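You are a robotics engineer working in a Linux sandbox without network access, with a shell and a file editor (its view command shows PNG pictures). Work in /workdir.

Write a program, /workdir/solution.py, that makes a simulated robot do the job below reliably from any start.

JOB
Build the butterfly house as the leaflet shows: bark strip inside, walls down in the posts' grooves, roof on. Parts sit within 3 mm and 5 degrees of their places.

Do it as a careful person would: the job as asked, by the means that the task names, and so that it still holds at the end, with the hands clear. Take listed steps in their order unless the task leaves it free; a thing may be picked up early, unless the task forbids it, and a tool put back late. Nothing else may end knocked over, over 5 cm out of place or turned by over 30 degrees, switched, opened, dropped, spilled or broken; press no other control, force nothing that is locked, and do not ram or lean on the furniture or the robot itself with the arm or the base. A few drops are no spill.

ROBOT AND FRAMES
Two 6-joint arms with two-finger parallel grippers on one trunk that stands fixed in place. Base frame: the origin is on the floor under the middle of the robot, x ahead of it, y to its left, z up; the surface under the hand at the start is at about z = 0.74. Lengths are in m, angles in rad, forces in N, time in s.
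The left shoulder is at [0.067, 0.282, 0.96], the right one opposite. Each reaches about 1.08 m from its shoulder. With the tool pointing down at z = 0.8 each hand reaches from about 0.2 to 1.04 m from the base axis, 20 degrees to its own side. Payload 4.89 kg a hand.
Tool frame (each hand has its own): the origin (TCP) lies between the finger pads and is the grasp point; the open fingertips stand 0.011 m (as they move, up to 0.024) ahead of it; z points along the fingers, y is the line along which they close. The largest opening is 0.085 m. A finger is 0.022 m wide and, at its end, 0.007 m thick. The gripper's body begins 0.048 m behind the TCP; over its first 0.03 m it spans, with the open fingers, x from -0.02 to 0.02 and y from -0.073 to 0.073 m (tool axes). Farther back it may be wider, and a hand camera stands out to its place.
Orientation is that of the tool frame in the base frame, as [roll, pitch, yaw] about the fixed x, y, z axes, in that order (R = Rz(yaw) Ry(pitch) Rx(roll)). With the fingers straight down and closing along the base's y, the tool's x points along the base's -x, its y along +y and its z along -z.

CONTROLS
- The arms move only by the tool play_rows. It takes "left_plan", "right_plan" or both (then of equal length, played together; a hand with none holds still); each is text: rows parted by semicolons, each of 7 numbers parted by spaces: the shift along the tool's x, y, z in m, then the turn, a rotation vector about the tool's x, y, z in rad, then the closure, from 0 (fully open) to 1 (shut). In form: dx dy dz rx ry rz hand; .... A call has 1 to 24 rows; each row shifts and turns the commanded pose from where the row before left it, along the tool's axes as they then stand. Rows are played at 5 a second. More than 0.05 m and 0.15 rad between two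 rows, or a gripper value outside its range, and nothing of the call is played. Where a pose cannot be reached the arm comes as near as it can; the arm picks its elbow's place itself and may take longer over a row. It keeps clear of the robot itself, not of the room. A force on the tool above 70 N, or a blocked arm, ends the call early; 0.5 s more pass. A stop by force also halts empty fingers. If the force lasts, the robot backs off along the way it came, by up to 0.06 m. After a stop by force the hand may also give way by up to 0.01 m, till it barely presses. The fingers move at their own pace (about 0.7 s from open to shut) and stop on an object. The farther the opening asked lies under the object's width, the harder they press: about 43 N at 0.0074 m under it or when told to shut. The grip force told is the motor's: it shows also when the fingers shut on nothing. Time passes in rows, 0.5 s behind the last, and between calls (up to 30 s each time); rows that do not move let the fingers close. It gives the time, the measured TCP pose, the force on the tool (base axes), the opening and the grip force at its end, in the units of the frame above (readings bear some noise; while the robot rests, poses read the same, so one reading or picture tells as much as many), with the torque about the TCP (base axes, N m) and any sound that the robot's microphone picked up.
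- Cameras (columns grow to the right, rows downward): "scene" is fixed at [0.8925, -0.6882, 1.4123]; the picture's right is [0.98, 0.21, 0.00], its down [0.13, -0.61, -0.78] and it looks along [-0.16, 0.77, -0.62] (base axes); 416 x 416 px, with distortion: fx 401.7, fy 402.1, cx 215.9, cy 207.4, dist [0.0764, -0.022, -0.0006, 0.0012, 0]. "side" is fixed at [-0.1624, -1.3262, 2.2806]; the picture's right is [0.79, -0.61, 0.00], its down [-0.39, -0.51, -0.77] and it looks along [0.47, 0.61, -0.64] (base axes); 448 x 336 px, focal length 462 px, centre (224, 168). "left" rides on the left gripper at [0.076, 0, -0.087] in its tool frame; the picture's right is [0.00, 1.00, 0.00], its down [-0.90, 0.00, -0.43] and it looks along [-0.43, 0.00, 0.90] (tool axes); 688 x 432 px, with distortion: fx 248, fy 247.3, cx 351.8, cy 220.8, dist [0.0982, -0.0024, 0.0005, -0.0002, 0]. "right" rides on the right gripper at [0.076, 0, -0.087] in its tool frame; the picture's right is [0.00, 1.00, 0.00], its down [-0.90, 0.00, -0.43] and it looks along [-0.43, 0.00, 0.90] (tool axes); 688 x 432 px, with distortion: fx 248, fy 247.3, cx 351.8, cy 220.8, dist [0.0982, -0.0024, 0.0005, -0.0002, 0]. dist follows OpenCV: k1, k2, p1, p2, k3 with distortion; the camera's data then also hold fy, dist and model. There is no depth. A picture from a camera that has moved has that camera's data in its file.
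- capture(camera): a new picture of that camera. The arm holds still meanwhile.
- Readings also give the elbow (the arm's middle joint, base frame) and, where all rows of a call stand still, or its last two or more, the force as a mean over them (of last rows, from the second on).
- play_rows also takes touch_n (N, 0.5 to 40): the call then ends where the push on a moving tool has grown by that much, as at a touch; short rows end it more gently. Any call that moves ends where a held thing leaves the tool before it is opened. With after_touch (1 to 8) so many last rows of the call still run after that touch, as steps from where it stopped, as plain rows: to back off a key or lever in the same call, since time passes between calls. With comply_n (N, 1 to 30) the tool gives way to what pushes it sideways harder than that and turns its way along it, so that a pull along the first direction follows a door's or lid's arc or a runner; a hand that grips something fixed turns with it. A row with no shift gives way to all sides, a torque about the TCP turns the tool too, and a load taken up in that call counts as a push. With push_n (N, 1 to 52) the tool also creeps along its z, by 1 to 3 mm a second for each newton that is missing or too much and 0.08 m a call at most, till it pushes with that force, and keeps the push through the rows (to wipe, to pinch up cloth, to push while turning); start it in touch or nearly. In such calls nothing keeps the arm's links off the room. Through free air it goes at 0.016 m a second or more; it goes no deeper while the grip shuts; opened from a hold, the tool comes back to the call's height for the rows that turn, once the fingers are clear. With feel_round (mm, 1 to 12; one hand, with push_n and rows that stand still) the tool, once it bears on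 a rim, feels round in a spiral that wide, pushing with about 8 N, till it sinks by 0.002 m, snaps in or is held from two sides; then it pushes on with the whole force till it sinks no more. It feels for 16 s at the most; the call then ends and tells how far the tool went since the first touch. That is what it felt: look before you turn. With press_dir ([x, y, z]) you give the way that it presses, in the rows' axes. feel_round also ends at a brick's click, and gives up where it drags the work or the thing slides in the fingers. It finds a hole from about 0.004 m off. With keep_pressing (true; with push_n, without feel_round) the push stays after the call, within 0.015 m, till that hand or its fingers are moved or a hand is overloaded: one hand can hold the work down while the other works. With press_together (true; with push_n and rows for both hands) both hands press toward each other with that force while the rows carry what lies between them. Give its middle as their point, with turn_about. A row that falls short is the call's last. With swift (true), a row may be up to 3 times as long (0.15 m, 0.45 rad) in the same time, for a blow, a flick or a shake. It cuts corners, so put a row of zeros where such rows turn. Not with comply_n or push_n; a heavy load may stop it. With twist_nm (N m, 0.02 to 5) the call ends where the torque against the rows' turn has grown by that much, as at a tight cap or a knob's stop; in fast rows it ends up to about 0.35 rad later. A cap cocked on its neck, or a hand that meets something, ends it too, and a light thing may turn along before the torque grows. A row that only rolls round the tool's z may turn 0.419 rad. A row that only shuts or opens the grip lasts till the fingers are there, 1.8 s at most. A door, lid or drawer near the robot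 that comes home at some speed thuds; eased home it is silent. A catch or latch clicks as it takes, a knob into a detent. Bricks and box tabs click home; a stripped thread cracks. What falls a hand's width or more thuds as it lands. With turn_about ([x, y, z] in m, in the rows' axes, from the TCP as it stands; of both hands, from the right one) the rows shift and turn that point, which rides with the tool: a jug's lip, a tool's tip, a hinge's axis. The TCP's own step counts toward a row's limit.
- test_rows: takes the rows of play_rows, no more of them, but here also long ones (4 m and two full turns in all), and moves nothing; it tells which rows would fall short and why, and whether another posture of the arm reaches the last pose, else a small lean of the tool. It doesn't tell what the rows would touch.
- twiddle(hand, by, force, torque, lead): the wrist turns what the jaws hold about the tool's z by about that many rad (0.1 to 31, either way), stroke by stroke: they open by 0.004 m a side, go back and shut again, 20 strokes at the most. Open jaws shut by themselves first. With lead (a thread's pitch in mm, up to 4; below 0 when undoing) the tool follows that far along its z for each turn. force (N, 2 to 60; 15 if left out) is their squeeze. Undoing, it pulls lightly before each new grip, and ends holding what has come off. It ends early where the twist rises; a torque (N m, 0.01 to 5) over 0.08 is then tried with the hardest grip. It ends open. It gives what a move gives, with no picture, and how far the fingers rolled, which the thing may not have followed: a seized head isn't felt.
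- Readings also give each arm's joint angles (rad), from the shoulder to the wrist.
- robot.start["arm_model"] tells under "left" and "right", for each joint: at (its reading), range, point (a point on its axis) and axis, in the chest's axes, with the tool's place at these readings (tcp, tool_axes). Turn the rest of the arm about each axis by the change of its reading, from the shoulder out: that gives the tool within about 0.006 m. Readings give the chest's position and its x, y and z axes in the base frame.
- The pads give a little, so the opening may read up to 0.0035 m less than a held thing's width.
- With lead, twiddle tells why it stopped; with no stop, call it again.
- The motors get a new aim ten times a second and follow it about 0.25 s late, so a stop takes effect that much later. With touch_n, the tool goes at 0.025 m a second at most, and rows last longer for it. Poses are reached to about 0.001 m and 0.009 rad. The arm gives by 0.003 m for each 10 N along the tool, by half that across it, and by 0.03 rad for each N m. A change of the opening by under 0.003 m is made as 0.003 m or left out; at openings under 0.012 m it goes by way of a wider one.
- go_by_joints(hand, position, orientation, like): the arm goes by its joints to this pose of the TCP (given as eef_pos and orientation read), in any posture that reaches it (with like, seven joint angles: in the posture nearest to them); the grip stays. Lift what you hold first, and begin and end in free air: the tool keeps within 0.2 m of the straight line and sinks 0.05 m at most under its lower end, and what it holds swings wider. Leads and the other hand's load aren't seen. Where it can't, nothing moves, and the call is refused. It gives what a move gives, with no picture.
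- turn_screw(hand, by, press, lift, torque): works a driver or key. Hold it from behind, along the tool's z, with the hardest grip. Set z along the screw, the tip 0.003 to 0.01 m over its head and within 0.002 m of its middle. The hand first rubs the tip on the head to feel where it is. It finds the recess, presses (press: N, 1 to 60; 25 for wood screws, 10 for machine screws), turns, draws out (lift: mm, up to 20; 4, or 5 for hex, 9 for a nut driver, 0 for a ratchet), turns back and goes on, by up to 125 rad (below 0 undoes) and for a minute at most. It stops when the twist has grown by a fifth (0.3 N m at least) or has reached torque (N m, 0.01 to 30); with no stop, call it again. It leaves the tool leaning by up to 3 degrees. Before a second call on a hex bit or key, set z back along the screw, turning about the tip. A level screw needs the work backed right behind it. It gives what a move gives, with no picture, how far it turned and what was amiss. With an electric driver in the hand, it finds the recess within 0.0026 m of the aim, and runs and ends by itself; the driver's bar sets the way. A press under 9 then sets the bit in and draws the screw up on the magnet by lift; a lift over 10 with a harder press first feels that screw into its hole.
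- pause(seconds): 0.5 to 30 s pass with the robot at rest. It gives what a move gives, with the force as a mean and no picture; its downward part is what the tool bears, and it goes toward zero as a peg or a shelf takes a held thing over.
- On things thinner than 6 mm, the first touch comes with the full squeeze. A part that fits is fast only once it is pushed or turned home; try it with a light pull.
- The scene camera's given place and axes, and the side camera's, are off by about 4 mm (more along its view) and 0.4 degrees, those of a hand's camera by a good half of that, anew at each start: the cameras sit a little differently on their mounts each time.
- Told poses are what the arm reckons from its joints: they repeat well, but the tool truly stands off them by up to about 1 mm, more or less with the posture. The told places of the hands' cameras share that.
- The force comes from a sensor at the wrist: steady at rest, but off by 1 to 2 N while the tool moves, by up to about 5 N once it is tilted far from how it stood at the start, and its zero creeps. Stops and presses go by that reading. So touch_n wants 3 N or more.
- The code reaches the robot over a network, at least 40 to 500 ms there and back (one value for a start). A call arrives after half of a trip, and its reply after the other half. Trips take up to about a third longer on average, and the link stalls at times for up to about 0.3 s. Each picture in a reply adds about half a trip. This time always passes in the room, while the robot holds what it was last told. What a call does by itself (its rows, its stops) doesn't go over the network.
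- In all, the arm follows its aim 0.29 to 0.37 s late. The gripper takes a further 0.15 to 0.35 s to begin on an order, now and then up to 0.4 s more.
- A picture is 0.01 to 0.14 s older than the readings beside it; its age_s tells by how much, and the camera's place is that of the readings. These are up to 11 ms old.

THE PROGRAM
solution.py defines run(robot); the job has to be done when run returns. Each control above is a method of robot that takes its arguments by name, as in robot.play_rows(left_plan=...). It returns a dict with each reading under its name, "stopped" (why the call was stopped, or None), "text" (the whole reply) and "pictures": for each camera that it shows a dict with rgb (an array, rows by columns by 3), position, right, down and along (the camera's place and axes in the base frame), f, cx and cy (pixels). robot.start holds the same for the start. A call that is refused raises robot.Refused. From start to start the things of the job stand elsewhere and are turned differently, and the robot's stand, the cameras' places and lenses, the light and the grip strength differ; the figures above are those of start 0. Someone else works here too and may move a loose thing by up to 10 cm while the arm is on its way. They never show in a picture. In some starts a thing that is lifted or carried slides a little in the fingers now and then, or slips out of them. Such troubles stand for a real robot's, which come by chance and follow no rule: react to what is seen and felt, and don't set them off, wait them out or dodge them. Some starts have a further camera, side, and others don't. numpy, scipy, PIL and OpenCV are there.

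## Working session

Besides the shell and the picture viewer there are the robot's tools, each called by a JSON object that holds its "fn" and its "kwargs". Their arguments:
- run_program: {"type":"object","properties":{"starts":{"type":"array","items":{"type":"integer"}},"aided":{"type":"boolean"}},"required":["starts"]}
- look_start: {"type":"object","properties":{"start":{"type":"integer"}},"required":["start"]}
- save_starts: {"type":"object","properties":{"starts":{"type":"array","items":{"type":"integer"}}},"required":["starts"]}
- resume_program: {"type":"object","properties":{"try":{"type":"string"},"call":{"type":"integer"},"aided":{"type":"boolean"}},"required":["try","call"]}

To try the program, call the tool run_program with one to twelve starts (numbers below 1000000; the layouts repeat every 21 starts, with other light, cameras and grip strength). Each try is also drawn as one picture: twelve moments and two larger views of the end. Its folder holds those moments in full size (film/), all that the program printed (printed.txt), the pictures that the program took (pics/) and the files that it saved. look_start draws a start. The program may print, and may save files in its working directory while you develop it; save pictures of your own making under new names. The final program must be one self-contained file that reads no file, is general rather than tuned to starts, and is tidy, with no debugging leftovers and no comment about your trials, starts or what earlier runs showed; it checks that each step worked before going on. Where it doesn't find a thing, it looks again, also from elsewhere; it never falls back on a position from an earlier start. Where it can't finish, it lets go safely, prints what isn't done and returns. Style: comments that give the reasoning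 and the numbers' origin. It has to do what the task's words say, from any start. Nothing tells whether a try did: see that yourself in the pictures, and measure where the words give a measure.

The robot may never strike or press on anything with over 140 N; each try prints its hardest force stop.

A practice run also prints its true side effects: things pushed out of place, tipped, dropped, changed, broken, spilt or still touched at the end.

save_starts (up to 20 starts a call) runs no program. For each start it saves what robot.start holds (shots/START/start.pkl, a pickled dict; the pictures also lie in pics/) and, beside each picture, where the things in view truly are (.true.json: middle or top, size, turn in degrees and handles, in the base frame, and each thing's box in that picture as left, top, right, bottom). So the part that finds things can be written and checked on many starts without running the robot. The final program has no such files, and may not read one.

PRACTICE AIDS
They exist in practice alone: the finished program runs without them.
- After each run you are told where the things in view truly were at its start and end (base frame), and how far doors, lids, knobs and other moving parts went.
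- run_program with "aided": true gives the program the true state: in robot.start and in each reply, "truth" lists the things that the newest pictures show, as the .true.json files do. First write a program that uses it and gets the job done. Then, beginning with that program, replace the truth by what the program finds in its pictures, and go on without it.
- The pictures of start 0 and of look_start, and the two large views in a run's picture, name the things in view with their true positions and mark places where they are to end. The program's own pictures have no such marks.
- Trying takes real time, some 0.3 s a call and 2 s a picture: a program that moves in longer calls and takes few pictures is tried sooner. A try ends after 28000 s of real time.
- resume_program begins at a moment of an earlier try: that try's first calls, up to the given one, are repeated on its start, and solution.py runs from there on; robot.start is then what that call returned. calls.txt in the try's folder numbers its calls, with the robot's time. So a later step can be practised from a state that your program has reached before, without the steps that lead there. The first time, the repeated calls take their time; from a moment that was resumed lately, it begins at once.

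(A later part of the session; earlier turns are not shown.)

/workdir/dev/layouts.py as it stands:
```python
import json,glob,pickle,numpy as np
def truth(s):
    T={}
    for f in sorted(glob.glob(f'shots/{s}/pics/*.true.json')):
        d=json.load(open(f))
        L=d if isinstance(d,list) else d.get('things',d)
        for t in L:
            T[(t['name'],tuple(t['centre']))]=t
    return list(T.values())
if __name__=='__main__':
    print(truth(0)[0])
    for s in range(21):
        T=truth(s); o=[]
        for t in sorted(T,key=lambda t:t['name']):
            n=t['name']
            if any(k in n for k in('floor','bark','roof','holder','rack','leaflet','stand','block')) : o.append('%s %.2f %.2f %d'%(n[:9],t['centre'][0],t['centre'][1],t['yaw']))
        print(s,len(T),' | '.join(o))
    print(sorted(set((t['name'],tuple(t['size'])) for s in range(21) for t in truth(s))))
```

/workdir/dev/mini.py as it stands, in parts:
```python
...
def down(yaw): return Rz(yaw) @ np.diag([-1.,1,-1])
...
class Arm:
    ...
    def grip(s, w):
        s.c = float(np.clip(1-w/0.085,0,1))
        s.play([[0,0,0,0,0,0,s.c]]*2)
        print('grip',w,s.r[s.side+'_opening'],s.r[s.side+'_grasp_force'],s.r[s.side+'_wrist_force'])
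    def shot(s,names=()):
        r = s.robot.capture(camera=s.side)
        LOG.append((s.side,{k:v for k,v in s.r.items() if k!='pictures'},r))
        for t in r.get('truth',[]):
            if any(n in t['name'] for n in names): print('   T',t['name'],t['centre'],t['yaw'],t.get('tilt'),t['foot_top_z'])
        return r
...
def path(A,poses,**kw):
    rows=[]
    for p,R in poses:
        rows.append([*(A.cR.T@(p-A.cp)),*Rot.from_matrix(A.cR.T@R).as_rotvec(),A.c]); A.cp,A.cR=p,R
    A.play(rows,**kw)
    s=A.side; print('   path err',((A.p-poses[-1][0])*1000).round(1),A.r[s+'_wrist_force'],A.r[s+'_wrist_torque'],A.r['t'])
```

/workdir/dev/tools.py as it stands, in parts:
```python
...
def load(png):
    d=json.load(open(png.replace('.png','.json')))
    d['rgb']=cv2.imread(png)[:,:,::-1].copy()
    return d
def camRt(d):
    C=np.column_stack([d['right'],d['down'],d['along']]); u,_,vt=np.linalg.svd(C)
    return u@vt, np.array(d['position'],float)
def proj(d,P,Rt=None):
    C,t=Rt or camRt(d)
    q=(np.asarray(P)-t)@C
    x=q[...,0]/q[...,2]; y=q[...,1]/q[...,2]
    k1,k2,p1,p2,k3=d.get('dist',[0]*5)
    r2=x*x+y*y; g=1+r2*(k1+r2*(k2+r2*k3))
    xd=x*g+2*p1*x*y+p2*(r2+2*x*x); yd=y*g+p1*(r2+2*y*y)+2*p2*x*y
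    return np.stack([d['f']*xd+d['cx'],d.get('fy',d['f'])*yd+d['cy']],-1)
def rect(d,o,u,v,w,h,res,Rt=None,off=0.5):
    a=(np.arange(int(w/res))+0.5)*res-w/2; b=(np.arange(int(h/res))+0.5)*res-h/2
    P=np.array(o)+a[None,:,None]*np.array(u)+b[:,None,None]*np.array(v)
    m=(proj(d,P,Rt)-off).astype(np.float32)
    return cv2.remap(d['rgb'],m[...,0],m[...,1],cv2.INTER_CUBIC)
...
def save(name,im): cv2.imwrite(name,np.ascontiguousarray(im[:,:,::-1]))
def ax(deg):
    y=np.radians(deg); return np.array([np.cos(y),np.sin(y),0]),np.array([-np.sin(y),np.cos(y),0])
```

View /workdir/tmp/a.png

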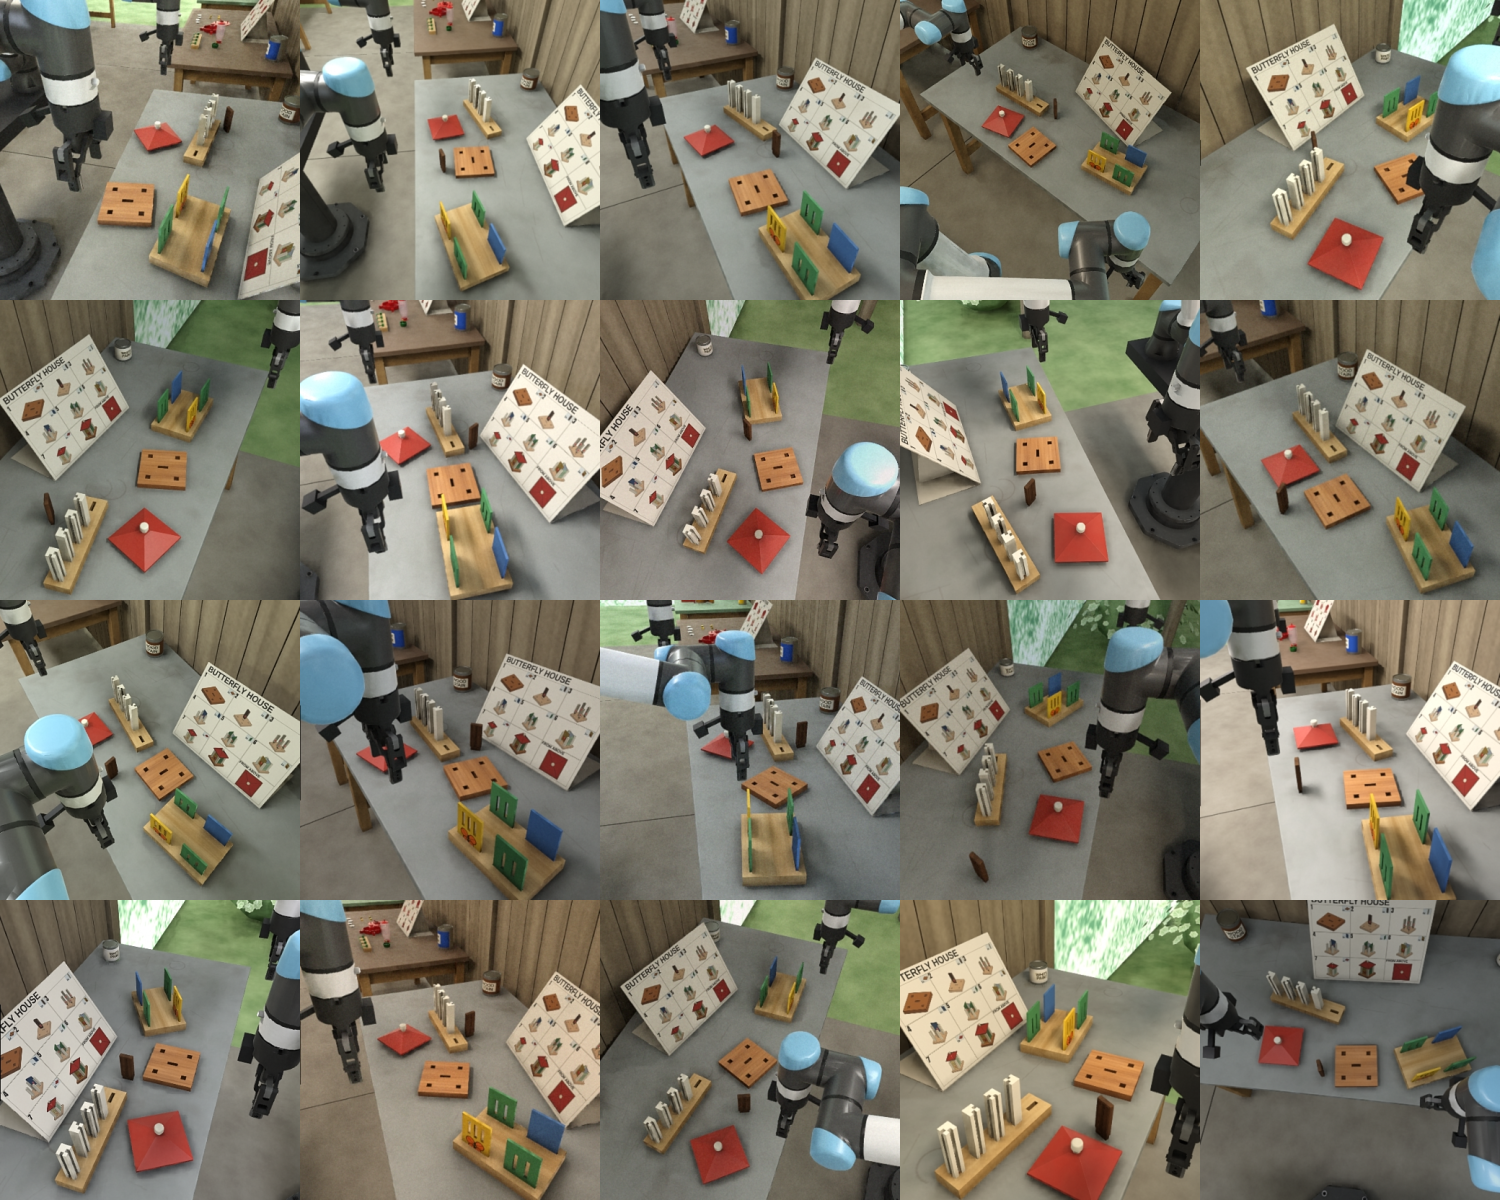

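```bash
cd /workdir; cat > tmp/t.py <<'E'
import sys; sys.path.insert(0,'dev')
from tools import *
from layouts import truth
ims=[]
for s in range(21):
    y=[t for t in truth(s) if 'yellow' in t['name']][0]
    c=np.array(y['centre']); u,v=ax(y['yaw'])
    for cam in ('scene','right','left'):
        d=load(f'shots/{s}/pics/000_{cam}.png'); e=np.array(d['position'])-c; k=(e@v)/np.linalg.norm(e)
        p=proj(d,c)
        if abs(k)>0.2 and 0<p[0]<d['rgb'].shape[1] and 0<p[1]<d['rgb'].shape[0] and (k*v[0]>0 or len(ims)<4):
            im=rect(d,c,u,np.array([0,0,-1.]),0.1,0.14,0.0006); cv2.putText(im,f'{s}{cam[0]} {k*np.sign(v[0]):.2f} {y["yaw"]:.0f}',(0,12),0,0.45,(255,0,255),1); ims.append(im)
print(len(ims)); ims=ims[:16]
while len(ims)%8: ims.append(ims[0]*0)
save('tmp/a.png',np.vstack([np.hstack(ims[i:i+8]) for i in range(0,len(ims),8)]))
E
python tmp/t.py
```

```text
6
```

View /workdir/tmp/a.png

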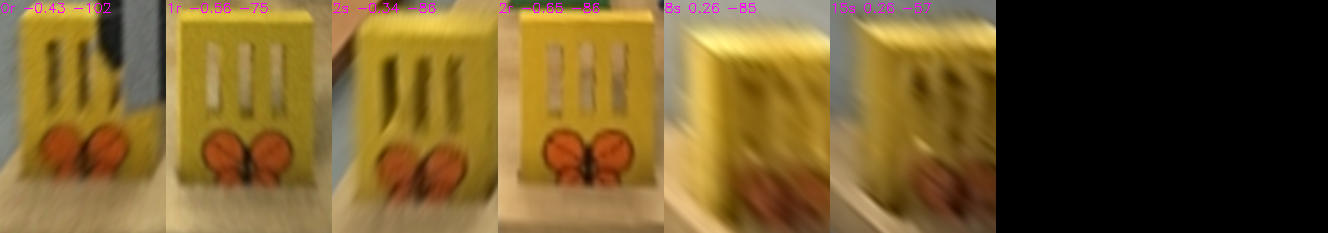

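```bash
mkdir -p /workdir/src; cd /workdir/src; cat > a_head.py <<'E'
"""Build the butterfly house with two arms and their hand cameras.

The order is the leaflet's: the bark strip into the floor board's slot, four posts with
their grooves facing each other, the blue wall, the two green ones, the yellow one, the roof.

Every part is handled in the same way. It is found by its colour in several pictures and
located to a fraction of a millimetre by fitting its edges. A planner chooses the arm and
the slant of the grip that reach both the part and its seat without touching anything.
Over the seat one more picture shows both the seat and how the part lies in the fingers.
The fits are tighter than the arm is exact, so a part goes in tilted, one corner first.

Poses are 4 x 4 matrices in the base frame; lengths are in m and angles in rad.
"""
import itertools

import cv2
import numpy as np
from scipy.spatial import Delaunay
from scipy.spatial.transform import Rotation

MM = 0.001
DEG = np.pi / 180
UP = np.array([0.0, 0.0, 1.0])
TABLE_Z = 0.74


class Trouble(Exception):
    """A step did not work; the text says what was seen or felt."""


# ----------------------------------------------------------------------------- geometry

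def shift(x=0.0, y=0.0, z=0.0):
    pose = np.eye(4)
    pose[:3, 3] = x, y, z
    return pose


def turn(x=0.0, y=0.0, z=0.0):
    """The pose that turns by this rotation vector."""
    pose = np.eye(4)
    pose[:3, :3] = Rotation.from_rotvec([x, y, z]).as_matrix()
    return pose


def twist(six):
    return shift(*six[:3]) @ turn(*six[3:])


def untwist(pose):
    return np.r_[pose[:3, 3], Rotation.from_matrix(pose[:3, :3]).as_rotvec()]


def inv(pose):
    return np.linalg.inv(pose)


def apply(pose, points):
    return points @ pose[:3, :3].T + pose[:3, 3]


def unit(vectors):
    return vectors / np.maximum(np.linalg.norm(vectors, axis=-1, keepdims=True), 1e-12)


def between(a, b, step, turn_step=0.12):
    """Poses along the straight way from a (left out) to b."""
    way = b[:3, 3] - a[:3, 3]
    spin = untwist(inv(a) @ b)[3:]
    n = int(max(1, np.ceil(np.linalg.norm(way) / step), np.ceil(np.linalg.norm(spin) / turn_step)))
    return [shift(*way * i / n) @ a @ turn(*spin * i / n) for i in range(1, n + 1)]


class Boxes:
    """A set of boxes: the poses of their middles and their half sizes."""

    def __init__(self, poses, halves):
        self.poses = np.reshape(poses, (-1, 4, 4))
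        self.halves = np.reshape(halves, (-1, 3))

    @staticmethod
    def spanning(*spans):
        """Boxes from (x0, x1, y0, y1, z0, z1) in mm."""
        spans = np.reshape(spans, (-1, 3, 2)) * MM
        return Boxes([shift(*s.mean(1)) for s in spans], np.ptp(spans, axis=2) / 2)

    @staticmethod
    def joined(sets):
        sets = [Boxes([], []), *sets]
        return Boxes(np.concatenate([s.poses for s in sets]),
                     np.concatenate([s.halves for s in sets]))

    def at(self, poses):
        """These boxes carried to one pose, or to each of several."""
        poses = np.reshape(poses, (-1, 1, 4, 4))
        return Boxes(poses @ self.poses, np.tile(self.halves, (len(poses), 1)))

    def bounds(self):
        """Lower and upper corners of each box's upright bounding box."""
        reach = np.einsum('nij,nj->ni', np.abs(self.poses[:, :3, :3]), self.halves)
        return self.poses[:, :3, 3] - reach, self.poses[:, :3, 3] + reach

    def gap(self, other, far=0.03):
        """The least distance to the other boxes (by separating axes), at most far."""
        (low, high), (other_low, other_high) = self.bounds(), other.bounds()
        apart = np.maximum(low[:, None] - other_high, other_low - high[:, None]).max(2)
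        i, j = np.nonzero(apart < far)
        if not len(i):
            return far
        a, b = self.poses[i, :3, :3].swapaxes(1, 2), other.poses[j, :3, :3].swapaxes(1, 2)
        crossed = np.cross(a[:, :, None], b[:, None]).reshape(-1, 9, 3)
        axes = unit(np.concatenate([a, b, crossed + 1e-6 * a[:, :1]], 1))
        offset = other.poses[j, :3, 3] - self.poses[i, :3, 3]
        gaps = (np.abs(axes @ offset[..., None]) - np.abs(axes @ a.swapaxes(1, 2)) @ self.halves[i, :, None]
                - np.abs(axes @ b.swapaxes(1, 2)) @ other.halves[j, :, None])
        return min(far, gaps.max(1).min())

    def hide(self, eye, points, grow=0.0):
        """For each point: does a box, grown by this much, lie between it and the eye?"""
        hidden = np.zeros(len(points), bool)
        for pose, half in zip(inv(self.poses), self.halves + grow):
            start = apply(pose, eye)
            ray = apply(pose, points) - start
            ray[np.abs(ray) < 1e-9] = 1e-9
            a, b = (-half - start) / ray, (half - start) / ray
            enter, leave = np.minimum(a, b).max(1), np.maximum(a, b).min(1)
            hidden |= (enter < leave) & (enter < 1) & (leave > 0)
        return hidden

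E
cat > b_parts.py <<'E'

# ----------------------------------------------------------------------------- the kit

def rectangle(width, depth, x=0, y=0):
    return [(x + i * width / 2, y + j * depth / 2) for i, j in ((-1, -1), (1, -1), (1, 1), (-1, 1))]


def prism(outline, bottom, top):
    """The edges of an upright prism (outline anticlockwise, mm): ends, and both faces' normals."""
    corners = np.c_[outline, np.zeros(len(outline))] * MM
    ahead = np.roll(corners, -1, 0)
    sides = unit(np.cross(ahead - corners, UP))
    low, high = bottom * MM * UP, top * MM * UP
    edges = []
    for a, b, side, before in zip(corners, ahead, sides, np.roll(sides, 1, 0)):
        edges += [(a + high, b + high, UP, side), (a + low, b + low, -UP, side),
                  (a + low, a + high, before, side)]
    return edges


def rim(outline, height):
    """The edges of a hole's mouth in a top face."""
    return [(a, b, UP, UP) for a, b, _, _ in prism(outline, 0, height)[::3]]


class Kind:
    """The shape of one kind of part. Its frame has z up and the origin under its middle."""

    def __init__(self, solids, edges, symmetry, grip_z=0, grip_widths=(), peg=None, draw=10):
        self.solids = Boxes.spanning(*solids)
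        self.turns = [turn(z=2 * np.pi * k / symmetry) for k in range(symmetry)]
        self.grip_z = grip_z * MM            # height of the TCP on the part
        self.grip_widths = grip_widths       # (turn about z in degrees, width in mm, cost)
        self.peg = peg                       # size of the end that goes into the board, mm
        self.draw = draw * MM                # lift that frees it from where it stands
        # Edges are looked at every 3 mm, but not right at their ends, where others meet them.
        samples = []
        for a, b, one, other in edges:
            length = np.linalg.norm(b - a)
            for s in np.linspace(1.5 * MM, length - 1.5 * MM, max(2, int(length / (3 * MM)))):
                samples.append((a + (b - a) * s / length, (b - a) / length, one, other))
        self.points, self.tangents, self.face_a, self.face_b = np.swapaxes(samples, 0, 1)


# All sizes are in mm, measured on the kit. Holes and slots are 15 deep and leave about 0.3 a
# side; the grooves, in a post's +x and +y faces, are 7.2 wide for walls of 6.
CORNER = 45 * MM
POST_OUTLINE = [(-12, -12), (12, -12), (12, -3.6), (5, -3.6), (5, 3.6), (12, 3.6),
                (12, 12), (3.6, 12), (3.6, 5), (-3.6, 5), (-3.6, 12), (-12, 12)]
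BOARD = Kind([(-75, 75, -75, 75, 0, 20)],
             prism(rectangle(150, 150), 0, 20) + rim(rectangle(33.6, 10), 20)
             + [edge for x, y in rectangle(90, 90) for edge in rim(rectangle(15.6, 15.6, x, y), 20)], 2)
POST_HOLDER = Kind([(-140, 140, -35, 35, 0, 30)], prism(rectangle(280, 70), 0, 30), 2)
WALL_HOLDER = Kind([(-115, 115, -75, 75, 0, 30)], prism(rectangle(230, 150), 0, 30), 2)
# The pads reach 24 mm beyond the TCP, so each grip covers about the top 30 mm of its part.
BARK = Kind([(-20, 20, -6, 6, 15, 105), (-16.5, 16.5, -4.7, 4.7, 0, 15)],
            prism(rectangle(40, 12), 15, 105) + prism(rectangle(33, 9.4), 0, 15)[1::3], 2,
            grip_z=98, grip_widths=[(0, 12, 0), (180, 12, 0), (90, 40, 1), (270, 40, 1)], peg=(33, 9.4))
POST = Kind([(-12, 12, -12, 12, 15, 135), (-7.5, 7.5, -7.5, 7.5, 0, 15)], prism(POST_OUTLINE, 15, 135), 1,
            grip_z=127, grip_widths=[(a, 24, 0) for a in range(0, 360, 90)], peg=(15, 15), draw=22)
WALL = Kind([(-39.5, 39.5, -3, 3, 0, 119)], prism(rectangle(79, 6), 0, 119), 2,
            grip_z=115, grip_widths=[(0, 6, 0), (180, 6, 0)], draw=30)
# The roof: plug, eaves, two steps that enclose the pyramid, and the round knob.
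ROOF = Kind([(-41, 41, -41, 41, 0, 12), (-70, 70, -70, 70, 12, 17), (-50, 50, -50, 50, 17, 30),
             (-28, 28, -28, 28, 30, 44), (-10, 10, -10, 10, 44, 77)], prism(rectangle(140, 140), 12, 17), 4,
            grip_z=80, grip_widths=[(a, 23.7, 0) for a in range(0, 360, 15)])


def corner_seat(k):
    """A post's seat on the board; turned like this its grooves face both neighbours."""
    return turn(z=k * np.pi / 2) @ shift(-CORNER, -CORNER, 5 * MM)


def side_seat(k):
    """A wall's seat on the board; sides 0 and 2 run along the slot."""
    return turn(z=k * np.pi / 2) @ shift(0, -CORNER, 20 * MM)


BARK_SEAT = shift(z=5 * MM)
ROOF_SEAT = shift(z=128 * MM)  # the eaves lie on the posts, 140 over the table


class Part:
    """One thing on the table. Once it is seated it goes with the board."""

    def __init__(self, name, kind, colour, pose=None):
        self.name, self.kind, self.colour, self.pose = name, kind, colour, pose
        self.seat = None

    def boxes(self):
        return self.kind.solids.at(self.pose)

E
cat > c_kin.py <<'E'

# ----------------------------------------------------------------------------- the arm's shape

# Lengths of the links, from robot.start["arm_model"].
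UPPER_ARM, FOREARM, WRIST_OUT, WRIST_AHEAD, WRIST_TO_TCP = 0.425, 0.392, 0.134, 0.1, 0.242
STRETCH = 0.808   # shoulder to wrist at the most: nearer to the full 0.817 the elbow is too slow
ROLL = 2.95       # the last joint ends at 3.05
HAND_DOWN = turn(y=np.pi)


def hand_boxes(opening):
    """Fingers, their linkages, body, wrist, camera and the box opposite it, in the tool frame."""
    inner = opening / MM / 2
    tip = np.interp(opening, [0.015, 0.04, 0.065, 0.085], [24, 21.5, 17, 11])
    spans = [(-20, 20, -73, 73, -100, -48), (-40, 40, -40, 40, -290, -78),
             (36, 98, -20, 20, -125, -82), (-58, -30, -20, 20, -122, -83)]
    for side in (1, -1):
        spans += [(-11, 11, side * inner, side * (inner + 13), tip - 40, tip),
                  (-16, 16, side * inner, side * (inner + 33), tip - 75, tip - 37)]
    return Boxes.spanning(*spans)


class Linkage:
    """Kinematics of one arm, with its elbow up and the tool pointing more or less down.

    A posture is (pan, wrist's radius, wrist's height, pitch, sideways lean, roll). The wrist's
    reach is a disc in radius and height, so every blend of two good postures is good too.
    """

    def __init__(self, shoulder):
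        self.shoulder = np.asarray(shoulder, float)
        self.sideways = -np.sign(shoulder[1]) * WRIST_OUT

    @staticmethod
    def _plane(pan):
        zero = np.zeros_like(pan)
        return np.stack([np.cos(pan), np.sin(pan), zero], -1), np.stack([-np.sin(pan), np.cos(pan), zero], -1)

    def postures(self, poses):
        poses = np.reshape(poses, (-1, 4, 4))
        x, z = poses[:, :3, 0], poses[:, :3, 2]
        centre = poses[:, :3, 3] - WRIST_TO_TCP * z - self.shoulder
        distance = np.maximum(np.hypot(centre[:, 0], centre[:, 1]), WRIST_OUT)
        pan = np.arctan2(centre[:, 1], centre[:, 0]) - np.arcsin(self.sideways / distance)
        out, left = self._plane(pan)
        ahead = unit(np.cross(z, left))
        wrist = centre - WRIST_AHEAD * ahead
        return np.stack([pan, (wrist * out).sum(1), wrist[:, 2], np.arctan2(ahead[:, 2], (ahead * out).sum(1)),
                         np.arcsin((z * left).sum(1)),
                         np.arctan2((x * np.cross(ahead, z)).sum(1), -(x * ahead).sum(1))], 1)

    def _joints(self, postures):
        pan, radius, height, pitch = postures.T[:4]
        out, left = self._plane(pan)
        wrist = self.shoulder + radius[:, None] * out + height[:, None] * UP
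        ahead = np.cos(pitch)[:, None] * out + np.sin(pitch)[:, None] * UP
        return out, left, wrist, ahead

    def poses(self, postures):
        postures = np.reshape(postures, (-1, 6))
        _, left, wrist, ahead = self._joints(postures)
        lean, roll = postures[:, 4:5], postures[:, 5:6]
        z = np.cos(lean) * np.cross(left, ahead) + np.sin(lean) * left
        x = np.sin(roll) * np.cross(ahead, z) - np.cos(roll) * ahead
        tcp = wrist + self.sideways * left + WRIST_AHEAD * ahead + WRIST_TO_TCP * z
        return self._frames(x, np.cross(z, x), z, tcp)

    @staticmethod
    def _frames(x, y, z, origin):
        frames = np.tile(np.eye(4), (len(x), 1, 1))
        frames[:, :3] = np.stack([x, y, z, origin], -1)
        return frames

    def spare(self, poses):
        """How much reach is left at the worst of these neighbouring poses; below 0: none."""
        postures = self.postures(poses)
        roll = postures[:, 5]
        if np.abs(roll).max() > ROLL or np.ptp(roll) > np.pi or np.abs(postures[:, 3:5]).max() > 65 * DEG:
            return -1.0
        return STRETCH - np.hypot(postures[:, 1], postures[:, 2]).max()

    def boxes(self, poses):
        """The wrist's housings and the forearm at these tool poses."""
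        postures = self.postures(poses)
        out, left, wrist, ahead = self._joints(postures)
        stretch = np.clip(np.hypot(postures[:, 1], postures[:, 2]), 0.1, UPPER_ARM + FOREARM)
        slope = np.arctan2(postures[:, 2], postures[:, 1]) - np.arccos(
            np.clip((stretch ** 2 + FOREARM ** 2 - UPPER_ARM ** 2) / (2 * stretch * FOREARM), -1, 1))
        along = np.cos(slope)[:, None] * out + np.sin(slope)[:, None] * UP
        housing = self._frames(ahead, left, np.cross(ahead, left), wrist + self.sideways * left + 0.04 * ahead)
        forearm = self._frames(along, left, np.cross(along, left),
                               wrist + self.sideways / 4 * left - 0.17 * along)
        return Boxes(np.r_[housing, forearm], np.repeat([(0.1, 0.055, 0.055), (0.22, 0.085, 0.055)], len(out), 0))

E
cat > d_plan.py <<'E'

# ----------------------------------------------------------------------------- planning

TABLE = Boxes([shift(1.0, 0.0, TABLE_Z - 0.1)], [(0.6, 1.5, 0.1)])
MARGIN = 4 * MM        # least gap between the robot and a thing that it isn't to touch
SLACK = 14 * MM        # the jaws are this much wider than a part while they pass over it
STAND_OFF = 65 * MM    # a part is looked at from this far back along the fingers
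HOVER = 15 * MM        # and held this high over the mouth of its seat for the last look
PEG_RISE = 2.1 * MM    # a tilted peg's far edges stand this much over its lowest corner
WALL_TILT = 4.5 * DEG  # lifts one end of a wall by 6 mm


class Entry:
    """The way into a seat: the part leans so that one corner of its lower end goes in first.

    side gives the signs of that corner's x and y. Poses are the part's, in the seat's frame.
    """

    def __init__(self, kind, side):
        self.side = np.array(side, float)
        if kind.peg:
            size = np.array(kind.peg) * MM
            self.tilt, self.depth = np.arcsin(PEG_RISE / size), 15 * MM
        elif kind is WALL:
            size = np.array([79, 0]) * MM
            self.tilt, self.depth = np.array([WALL_TILT, 0]), 120 * MM
        else:
            size = np.zeros(2)
            self.tilt, self.depth = np.zeros(2), 12 * MM
        self.corner = np.r_[self.side * size / 2, 0]

    def pose(self, height, out=0.0, lean=1.0):
        """The corner this high over the mouth and this far outward of its own place."""
        tilt = lean * self.side * self.tilt
        return (shift(*self.corner + np.r_[self.side * out, self.depth + height])
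                @ turn(-tilt[1], tilt[0]) @ shift(*-self.corner))


def entries(kind):
    """The ways in, each with a cost. A post pushes the loose board a little on its way in;
    along the board's diagonal that doesn't turn it, and pulling is steadier than shoving."""
    if kind is POST:
        sides = {(-1, -1): 0, (1, 1): 0.3, (1, -1): 1, (-1, 1): 1}
    elif kind is BARK:
        sides = dict.fromkeys(rectangle(2, 2), 0)
    elif kind is WALL:
        sides = {(1, 0): 0, (-1, 0): 0}
    else:
        sides = {(0, 0): 0}
    return [(Entry(kind, side), cost) for side, cost in sides.items()]


class Grip:
    """The tool's pose in a part's frame, and the part's width between the pads."""

    def __init__(self, pose, width, cost=0.0):
        self.pose, self.width, self.cost = pose, width, cost
        self.opening = min(width + SLACK, 0.085)


def grips(kind):
    """Grips on a part's top end. The pads lie flat on two faces and the hand may slant about
    the line between them, which lengthens the reach by up to 0.16 m. A slant of about 15
    degrees with the camera underneath gives the best view of the part's lower end."""
    for (about, width, cost), slant in itertools.product(kind.grip_widths, range(-50, 51, 5)):
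        pose = shift(z=kind.grip_z) @ turn(z=about * DEG) @ turn(y=-slant * DEG) @ HAND_DOWN
        yield Grip(pose, width * MM, cost + ((slant - 15) / 30) ** 2 + (slant < 0))


class Planner:
    """Checks an arm's poses against its reach and against the things on the table.

    The leaflet and the tins are not among those things: they stand behind the parts and the
    leaflet leans away, while at that distance a hand can only come from the robot's side.
    """

    def __init__(self, linkage, things):
        self.linkage = linkage
        self.things = Boxes.joined([thing.boxes() for thing in things])
        self.room = Boxes.joined([self.things, TABLE])

    def gap(self, poses, opening, load=None):
        moving = Boxes.joined([hand_boxes(opening)] + ([load] if load else []))
        return Boxes.joined([moving.at(poses), self.linkage.boxes(poses)]).gap(self.room)

    def route(self, start, goal, opening, load=None):
        """Poses from start to goal: up, over the top of everything, and down. None if blocked."""
        ends = self.linkage.postures([start, goal])
        moving = Boxes.joined([hand_boxes(opening)] + ([load] if load else []))
        ceiling = max(self.things.bounds()[1][:, 2].max(initial=0), TABLE_Z + 0.15) + 0.02
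        for extra in np.arange(0, 0.16, 0.03):
            tops = ends.copy()
            for top, pose in zip(tops, (start, goal)):
                top[2] += max(0, ceiling + extra - moving.at(pose).bounds()[0][:, 2].min())
                top[1] = min(top[1], np.sqrt(STRETCH ** 2 - top[2] ** 2))
            rise, over, fall = (self.linkage.poses(np.linspace(a, b, 2 + int(np.abs((b - a) / [
                0.015, 0.012, 0.012, 0.04, 0.04, 0.06]).max()))) for a, b in zip([ends[0], *tops], [*tops, ends[1]]))
            if moving.at(over).bounds()[0][:, 2].min() > ceiling - 0.005:
                poses = np.r_[rise[1:], over[1:], fall[1:]]
                # An end may itself be nearer to something than MARGIN; no way can mend that.
                needed = min(MARGIN, self.gap([start, goal], opening, load) - 1 * MM)
                return poses if self.gap(poses, opening, load) >= needed else None
        return None

    def cost(self, poses, opening):
        """Less reach to spare and narrower gaps cost more; inf if it can't be done."""
        spare = self.linkage.spare(poses)
        if spare < 0:
            return np.inf
        gap = self.gap(poses, opening)
        if gap < MARGIN:
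            return np.inf
        return max(0, 1 - spare / 0.02) + max(0, 1 - gap / 0.012)

    def pick_cost(self, kind, pose, grip):
        """Of taking a part from this pose, or of setting it down there."""
        tool = pose @ grip.pose
        return self.cost([tool, tool @ shift(z=-STAND_OFF / 2), tool @ shift(z=-STAND_OFF),
                          shift(z=kind.draw) @ tool], grip.opening)

    def seat_cost(self, kind, seat, grip):
        """The cheapest (cost, seat, entry) for this grip, over the part's equal turns."""
        best = (np.inf, None, None)
        for spin in kind.turns:
            tool = seat @ spin @ grip.pose
            cost = self.cost([tool, tool @ shift(z=-STAND_OFF / 2), tool @ shift(z=-STAND_OFF)], grip.opening)
            for entry, extra in entries(kind):
                if cost + extra < best[0]:
                    way = [entry.pose(HOVER), entry.pose(-4 * MM), entry.pose(-8 * MM, lean=0)]
                    total = cost + extra + self.cost(seat @ spin @ way @ grip.pose, grip.width)
                    if total < best[0]:
                        best = (total, seat @ spin, entry)
        return best

E
cd ..; cat > dev/feas.py <<'E'
import sys,time; sys.path.insert(0,'dev')
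from layouts import truth
exec(''.join(open('src/'+f).read() for f in ('a_head.py','b_parts.py','c_kin.py','d_plan.py')))
L={'left':Linkage([0.06,0.42,0.96]),'right':Linkage([0.06,-0.42,0.96])}
def world(s):
    P=[]
    for t in truth(s):
        n=t['name']; k={'bark strip':BARK,'cedar floor board':BOARD,'grooved post':POST,'post holder':POST_HOLDER,'wall holder':WALL_HOLDER,'red roof':ROOF}.get(n, WALL if 'panel' in n else None)
        if k is None: continue
        P.append(Part(n,k,n.split()[0],shift(t['centre'][0],t['centre'][1],t['foot_top_z'][0])@turn(z=t['yaw']*DEG)))
    return P
def best(part,seat,things):
    b=(np.inf,)
    for side,l in L.items():
        pl=Planner(l,[t for t in things if t is not part])
        for g in sorted(grips(part.kind),key=lambda g:g.cost):
            if g.cost>=b[0]: break
            c=g.cost+pl.pick_cost(part.kind,part.pose,g)
            if c>=b[0]: continue
            c2,S,e=pl.seat_cost(part.kind,seat,g)
            if c+c2<b[0]: b=(c+c2,side[0],round(np.degrees(np.arcsin(-np.sign(g.pose[2,0])*np.hypot(*g.pose[:2,2])))),g.width)
    return b
f=lambda b:'  --  ' if np.isinf(b[0]) else '%s%+03d:%.0f'%(b[1],b[2],b[0])
if __name__=='__main__':
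  for s in range(21):
    t0=time.time(); P=world(s); B=[p for p in P if p.kind is BOARD][0].pose
    bark=[p for p in P if p.kind is BARK][0]; o='bark '+f(best(bark,B@BARK_SEAT,P)); bark.pose=B@BARK_SEAT
    posts=[p for p in P if p.kind is POST]; seated=[Part('p',POST,'white',B@corner_seat(k)) for k in range(4)]
    C=[[best(p,B@corner_seat(k),P+[q for i,q in enumerate(seated) if i!=k]) for k in range(4)] for p in posts]
    perm=min(itertools.permutations(range(4)),key=lambda m:sum(min(99,C[i][k][0]) for i,k in enumerate(m)))
    o+=' posts '+' '.join(f(C[i][k]) for i,k in enumerate(perm))
    P=[p for p in P if p.kind is not POST]+seated
    W={c:[p for p in P if p.colour==c] for c in('blue','green','yellow')}
    opts=[]
    for a in (0,2):
        for g in (1,3):
            Q=[Part(p.name,p.kind,p.colour,p.pose) for p in P]; r=[]
            for w,k in zip(W['blue']+W['green']+W['yellow'],(a,g,4-g,2-a)):
                q=Q[P.index(w)]; r.append(best(q,B@side_seat(k),Q)); q.pose=B@side_seat(k)
            opts.append((sum(min(99,x[0]) for x in r),r,Q))
    _,r,Q=min(opts,key=lambda o:o[0]); o+=' walls '+' '.join(map(f,r))
    roof=[p for p in Q if p.kind is ROOF][0]; o+=' roof '+f(best(roof,B@ROOF_SEAT,Q))
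    print('%2d'%s,o,'%.0fs'%(time.time()-t0),flush=True)
E
python dev/feas.py
```

```text
 0 bark l+10:2 posts l+15:0 l+15:0 l+30:0 l+15:0 walls r+15:0   --     --   r+15:0 roof l+15:0 1s
 1 bark r+15:0 posts l+15:1 l+15:0 l+30:0 l+35:3 walls r+15:0   --     --   r+15:0 roof r+15:0 1s
 2 bark l+35:1 posts l+10:0 l+15:0 l+20:0 l+25:0 walls r+15:0   --     --   r+15:0 roof l+15:0 1s
 3 bark r+25:0 posts l+15:0 l+15:0 l+15:0 l+15:0 walls r+15:0   --     --   r+15:0 roof l+15:0 1s
 4 bark l-30:4 posts l+10:0 l+15:0 l+15:0 l+20:0 walls r+15:0   --     --   r+15:0 roof l+15:0 1s
 5 bark l+35:1 posts l+15:0 l+15:0 l+15:0 l+15:0 walls r+15:0   --     --   r+15:0 roof l+15:0 1s
 6 bark r+45:2 posts l+20:0 l+15:0 l+25:1 l-40:6 walls r+35:1   --     --   r+15:0 roof r+15:0 1s
 7 bark r+15:0 posts l+30:1 l+30:1 l+10:1 l+15:1 walls r+15:0   --     --   r+15:0 roof l+15:0 1s
 8 bark l+15:0 posts l+05:0 l+15:0 l+15:0 l+25:0 walls r+15:0   --     --   l+15:0 roof l+15:0 1s
 9 bark l+15:0 posts l+10:1 l+20:0 l+25:0 l+30:1 walls r+20:0   --     --   r+15:0 roof l+15:0 1s
10 bark r+15:0 posts l+40:1 l+15:0   --   l+35:2 walls r+15:0   --     --   r+15:0 roof r+15:0 1s
11 bark r+40:2 posts l+40:2 l+20:0   --   r+40:2 walls r+35:1   --     --   r+15:0 roof r+15:0 1s
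12 bark l-20:4 posts l+30:1 l+15:0 l+15:0 l+25:0 walls r+15:0   --     --   l+30:0 roof l+15:0 1s
13 bark l+15:0 posts l+15:0 l+15:0 l+20:0 l+30:0 walls   --     --     --   r+15:0 roof l+15:0 1s
14 bark l+15:0 posts l+10:1 l+15:0 l+25:0 l+30:1 walls r+15:0   --     --   r+30:1 roof l+15:0 1s
15 bark l+15:0 posts l+15:0 l+15:0 l+15:0 l+15:0 walls r+20:0   --     --   r+15:0 roof l+15:0 1s
16 bark   --   posts l+25:0 l+10:0 l+15:0 l+30:0 walls r+15:0   --     --   r+15:0 roof l+15:0 1s
17 bark l+15:0 posts l+10:1 l+10:1 l+10:1 l+10:1 walls r+15:0   --     --   r+15:0 roof l+15:0 1s
18 bark l+15:0 posts l+35:1 l+05:0 l+15:0 l+15:0 walls   --     --     --   r+15:0 roof l+15:0 1s
19 bark l+15:0 posts l+15:1 l+10:1 l+10:1 l+10:1 walls r+15:0   --     --   l+15:0 roof l+15:0 1s
20 bark l+25:1 posts l+20:0 l+15:0 l+30:1 l-40:6 walls r+15:0   --     --   r+35:1 roof r+15:0 1s
```

```bash
cd /workdir; sed -i 's/grip_z=115/grip_z=118/' src/b_parts.py; sed -i 's/^SLACK = 14 \* MM /SLACK = 10 * MM /' src/d_plan.py; python dev/feas.py; python - <<'E'
import sys; sys.path.insert(0,'dev')
from layouts import truth
for s in (13,18,16,10,11):
    print(s,[(t['name'][:6],t['centre'][:2],t['yaw']) for t in truth(s) if any(k in t['name'] for k in (('panel',) if s in(13,18) else ('bark',) if s==16 else ('grooved',))+('floor',))])
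E
```

```text
 0 bark l+10:2 posts l+15:0 l+15:0 l+30:0 l+15:0 walls r+15:0 r+20:1 r+35:1 r+15:0 roof l+15:0 1s
 1 bark r+15:0 posts l+15:1 l+15:0 l+30:0 l+35:3 walls r+15:0 r+00:1 r+00:1 r+15:0 roof r+15:0 1s
 2 bark l+35:1 posts l+10:0 l+15:0 l+20:0 l+25:0 walls r+15:0 r+05:1 r+00:1 r+15:0 roof l+15:0 1s
 3 bark r+25:0 posts l+15:0 l+15:0 l+15:0 l+15:0 walls r+15:0 r+00:1 r+00:1 r+15:0 roof l+15:0 1s
 4 bark l-30:4 posts l+10:0 l+15:0 l+15:0 l+20:0 walls r+15:0 r+15:1 r+15:1 r+15:0 roof l+15:0 1s
 5 bark l+35:1 posts l+15:0 l+15:0 l+15:0 l+15:0 walls r+15:0 l-45:7 r+15:1 r+15:0 roof l+15:0 1s
 6 bark r+45:2 posts l+20:0 l+15:0 l+25:1 l-40:6 walls r+35:1 r+15:1 r+35:1 r+15:0 roof r+15:0 1s
 7 bark r+15:0 posts l+30:1 l+30:1 l+10:1 l+10:1 walls r+15:0 r+25:1 r+25:1 r+15:0 roof l+15:0 1s
 8 bark l+15:0 posts l+05:0 l+15:0 l+15:0 l+25:0 walls r+15:0 r+10:1 r+10:1 l+15:0 roof l+15:0 1s
 9 bark l+15:0 posts l+10:1 l+20:0 l+25:0 l+30:1 walls r+20:0 r+00:1 r+40:1 r+15:0 roof l+15:0 1s
10 bark r+15:0 posts l+40:1 l+15:0   --   l+35:2 walls r+15:0 r+15:1   --   r+15:0 roof r+15:0 1s
11 bark r+40:2 posts l+40:2 l+20:0   --   r+40:2 walls r+15:0 r+15:1 r+15:1 r+35:1 roof r+15:0 1s
12 bark l-20:4 posts l+30:1 l+15:0 l+15:0 l+25:0 walls r+15:0 r+10:1 r+20:1 l+30:0 roof l+15:0 1s
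13 bark l+15:0 posts l+15:0 l+15:0 l+20:0 l+30:0 walls   --   r+20:1 r+20:1 r+15:0 roof l+15:0 1s
14 bark l+15:0 posts l+10:1 l+15:0 l+25:0 l+30:1 walls r+15:0 r+35:1 r+15:1 r+30:0 roof l+15:0 1s
15 bark l+15:0 posts l+15:0 l+15:0 l+15:0 l+15:0 walls r+20:0 r+05:1 r+20:1 r+15:0 roof l+15:0 1s
16 bark   --   posts l+25:0 l+10:0 l+15:0 l+30:0 walls r+15:0 r+10:1 r+15:1 r+15:0 roof l+15:0 1s
17 bark l+15:0 posts l+10:1 l+10:1 l+10:1 l+10:1 walls r+15:0 r+35:1 r+25:1 r+15:0 roof l+15:0 1s
18 bark l+15:0 posts l+35:1 l+05:0 l+15:0 l+15:0 walls   --   r+15:1   --   r+15:0 roof l+15:0 1s
19 bark l+15:0 posts l+15:1 l+10:1 l+10:1 l+10:1 walls r+15:0 r+15:1 r+10:1 l+15:0 roof l+15:0 1s
20 bark l+25:1 posts l+20:0 l+15:0 l+30:1 l-40:6 walls r+15:0 r+20:1 r+15:1 r+35:1 roof r+15:0 1s
13 [('cedar ', [0.754, 0.062], 129.0), ('yellow', [0.858, -0.181], -118.0), ('green ', [0.802, -0.287], -118.0), ('green ', [0.955, -0.233], -118.0), ('blue w', [0.899, -0.338], -118.0)]
18 [('cedar ', [0.747, -0.178], -176.0), ('yellow', [0.896, -0.23], -84.0), ('green ', [0.907, -0.35], -84.0), ('green ', [1.005, -0.22], -84.0), ('blue w', [1.017, -0.339], -84.0)]
16 [('cedar ', [0.821, -0.049], 156.0), ('bark s', [0.991, 0.169], 14.0)]
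10 [('cedar ', [0.889, -0.119], -176.0), ('groove', [0.912, 0.266], 85.0), ('groove', [0.908, 0.211], 175.0), ('groove', [0.903, 0.156], 85.0), ('groove', [0.898, 0.101], -5.0)]
11 [('cedar ', [0.904, -0.127], 78.0), ('groove', [0.914, 0.252], 86.0), ('groove', [0.91, 0.198], 176.0), ('groove', [0.906, 0.143], 86.0), ('groove', [0.903, 0.088], -4.0)]
```

```bash
cd /workdir; cat runs/012_start8/pics/115_right.json; echo; python - <<'E'
import pickle,numpy as np
from scipy.spatial.transform import Rotation as Rot
M=[]
for i in range(21):
    s=pickle.load(open(f'shots/{i}/start.pkl','rb'))
    for side in('left','right'):
        p=s['pictures'][side]
        R=Rot.from_euler('xyz',s[side+'_orientation']).as_matrix(); C=np.column_stack([p['right'],p['down'],p['along']])
        M.append([*R.T@(np.array(p['position'])-s[side+'_eef_pos']),*(R.T@C)[:,2],*(R.T@C)[:,0],p['f'],p['cx'],p['cy']])
M=np.array(M); np.set_printoptions(suppress=True,precision=5); print(M.mean(0)); print(M.std(0)); print({k:v for k,v in p.items() if k!='rgb'}); print(s['left_orientation'])
E
```

```text
{"position": [0.6999, -0.1396, 1.0751], "right": [-1.0, 0.0033, 0.001], "down": [0.001, -0.0008, 1.0], "along": [0.0033, 1.0, 0.0008], "f": 248.0, "cx": 351.8, "cy": 220.8, "fy": 247.3, "dist": [0.0982, -0.0024, 0.0005, -0.0002, 0], "model": "radial", "age_s": 0.027}
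[  0.07588   0.00006  -0.08673  -0.43015  -0.00009   0.90274  -0.00027
   1.       -0.00004 248.      351.8     220.8    ]
[0.00038 0.0004  0.00018 0.00097 0.0011  0.00046 0.00121 0.      0.00106
 0.      0.      0.     ]
{'position': array([ 0.5439, -0.3053,  1.1259]), 'right': array([0.001, 1.   , 0.001]), 'down': array([ 0.9031, -0.0013,  0.4296]), 'along': array([ 0.4296,  0.0004, -0.9031]), 'f': 248.0, 'cx': 351.8, 'cy': 220.8, 'fy': 247.3, 'dist': array([ 0.0982, -0.0024,  0.0005, -0.0002,  0.    ]), 'model': 'radial', 'age_s': 0.03}
[3.141, 0.0, -3.142]
```

```bash
cd /workdir; ls runs/*/*.pkl; python - <<'E'
import pickle,numpy as np,glob
from scipy.spatial.transform import Rotation as Rot
np.set_printoptions(suppress=True,precision=4,linewidth=150)
for f in sorted(glob.glob('runs/*/*.pkl'))[-3:]:
    try: L=pickle.load(open(f,'rb'))
    except Exception as e: print(f,e); continue
    print(f,len(L))
    for side,s,r in L[:7]:
        p=r['pictures'][side]
        R=Rot.from_euler('xyz',s[side+'_orientation']).as_matrix(); C=np.column_stack([p['right'],p['down'],p['along']])
        print(side,R.T@(np.array(p['position'])-s[side+'_eef_pos']),(R.T@C)[:,2],(R.T@C)[:,0])
E
```

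```text
runs/004_start8/log.pkl
runs/008_start8/log.pkl
runs/010_start3/log.pkl
runs/011_start8/log.pkl
runs/012_start8/log.pkl
runs/010_start3/log.pkl 90Traceback (most recent call last):
  File "<stdin>", line 8, in <module>
ValueError: too many values to unpack (expected 3)
```

```bash
cd /workdir; python - <<'E'
import pickle,numpy as np,glob
from scipy.spatial.transform import Rotation as Rot
np.set_printoptions(suppress=True,precision=4,linewidth=150)
for f in ['runs/008_start8/log.pkl','runs/012_start8/log.pkl']:
    L=pickle.load(open(f,'rb'))
    print(f,len(L))
    for side,s,r in L[:9]:
        p=r['pictures'][side]
        R=Rot.from_euler('xyz',s[side+'_orientation']).as_matrix(); C=np.column_stack([p['right'],p['down'],p['along']])
        print(side,R.T@(np.array(p['position'])-s[side+'_eef_pos']),(R.T@C)[:,2],(R.T@C)[:,0])
for i in (8,3,4):
    s=pickle.load(open(f'shots/{i}/start.pkl','rb'))
    for side in('left','right'):
        p=s['pictures'][side]
        R=Rot.from_euler('xyz',s[side+'_orientation']).as_matrix(); C=np.column_stack([p['right'],p['down'],p['along']])
        print(i,side,R.T@(np.array(p['position'])-s[side+'_eef_pos']),(R.T@C)[:,2],(R.T@C)[:,0])
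E
```

```text
runs/008_start8/log.pkl 30
left [ 0.0755  0.0007 -0.0865] [-0.4308 -0.0011  0.9024] [-0.0013  1.      0.0005]
left [ 0.0756  0.0004 -0.0867] [-0.4311  0.0006  0.9024] [-0.0005  1.     -0.0009]
left [ 0.0753  0.0006 -0.0864] [-0.4309  0.0004  0.9024] [-0.0004  1.     -0.0005]
left [ 0.0752  0.0007 -0.0867] [-0.4294  0.0001  0.9032] [-0.0004  1.     -0.0002]
left [ 0.0753  0.0006 -0.0865] [-0.431  -0.0005  0.9023] [-0.      0.9999  0.0005]
left [ 0.0752  0.0002 -0.0864] [-0.4299  0.0002  0.9029] [ 0.0001  1.0001 -0.0003]
left [ 0.0752  0.0001 -0.087 ] [-0.4301  0.0005  0.9028] [ 0.0002  1.     -0.0005]
left [ 0.0752  0.     -0.0871] [-0.43   -0.0003  0.9029] [0.0003 1.     0.0004]
left [ 0.0759  0.0008 -0.0865] [-0.431  -0.0007  0.9022] [-0.0001  1.      0.0006]
runs/012_start8/log.pkl 24
left [ 0.0763  0.0006 -0.0865] [-0.4306 -0.0012  0.9026] [-0.0012  0.9999  0.0008]
left [ 0.0761  0.0005 -0.0869] [-0.4294 -0.0007  0.9031] [-0.0006  1.      0.0004]
left [ 0.0761  0.0006 -0.0869] [-0.4306  0.0002  0.9026] [-0.0002  1.     -0.0003]
left [ 0.076   0.0005 -0.087 ] [-0.4297 -0.0015  0.903 ] [-0.0011  1.      0.0012]
left [ 0.0762  0.0005 -0.0864] [-0.4314 -0.0009  0.9021] [-0.0011  1.      0.0005]
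left [ 0.0763  0.0004 -0.0866] [-0.4306  0.0002  0.9026] [-0.0005  1.     -0.0005]
left [ 0.0759  0.0008 -0.0871] [-0.4294 -0.0003  0.9032] [-0.0006  1.      0.0001]
left [ 0.0761  0.0005 -0.0867] [-0.4304  0.0001  0.9027] [ 0.0001  1.     -0.0002]
left [ 0.0759  0.0008 -0.0868] [-0.431  -0.001   0.9023] [-0.0017  1.      0.0003]
8 left [ 0.076   0.0006 -0.0864] [-0.4308  0.      0.9024] [-0.0005  1.     -0.0003]
8 right [ 0.0756  0.0005 -0.087 ] [-0.4305 -0.0003  0.9025] [-0.0006  1.     -0.0001]
3 left [ 0.0753 -0.0003 -0.0865] [-0.4291 -0.0018  0.9033] [-0.0017  1.      0.0012]
3 right [ 0.0757 -0.0005 -0.0869] [-0.4295 -0.0011  0.903 ] [-0.0001  1.      0.0011]
4 left [ 0.0764  0.0003 -0.0867] [-0.4316 -0.0015  0.902 ] [-0.0026  1.      0.0004]
4 right [ 0.0762  0.0004 -0.0866] [-0.4315 -0.0011  0.9021] [-0.0025  1.      0.0002]
```

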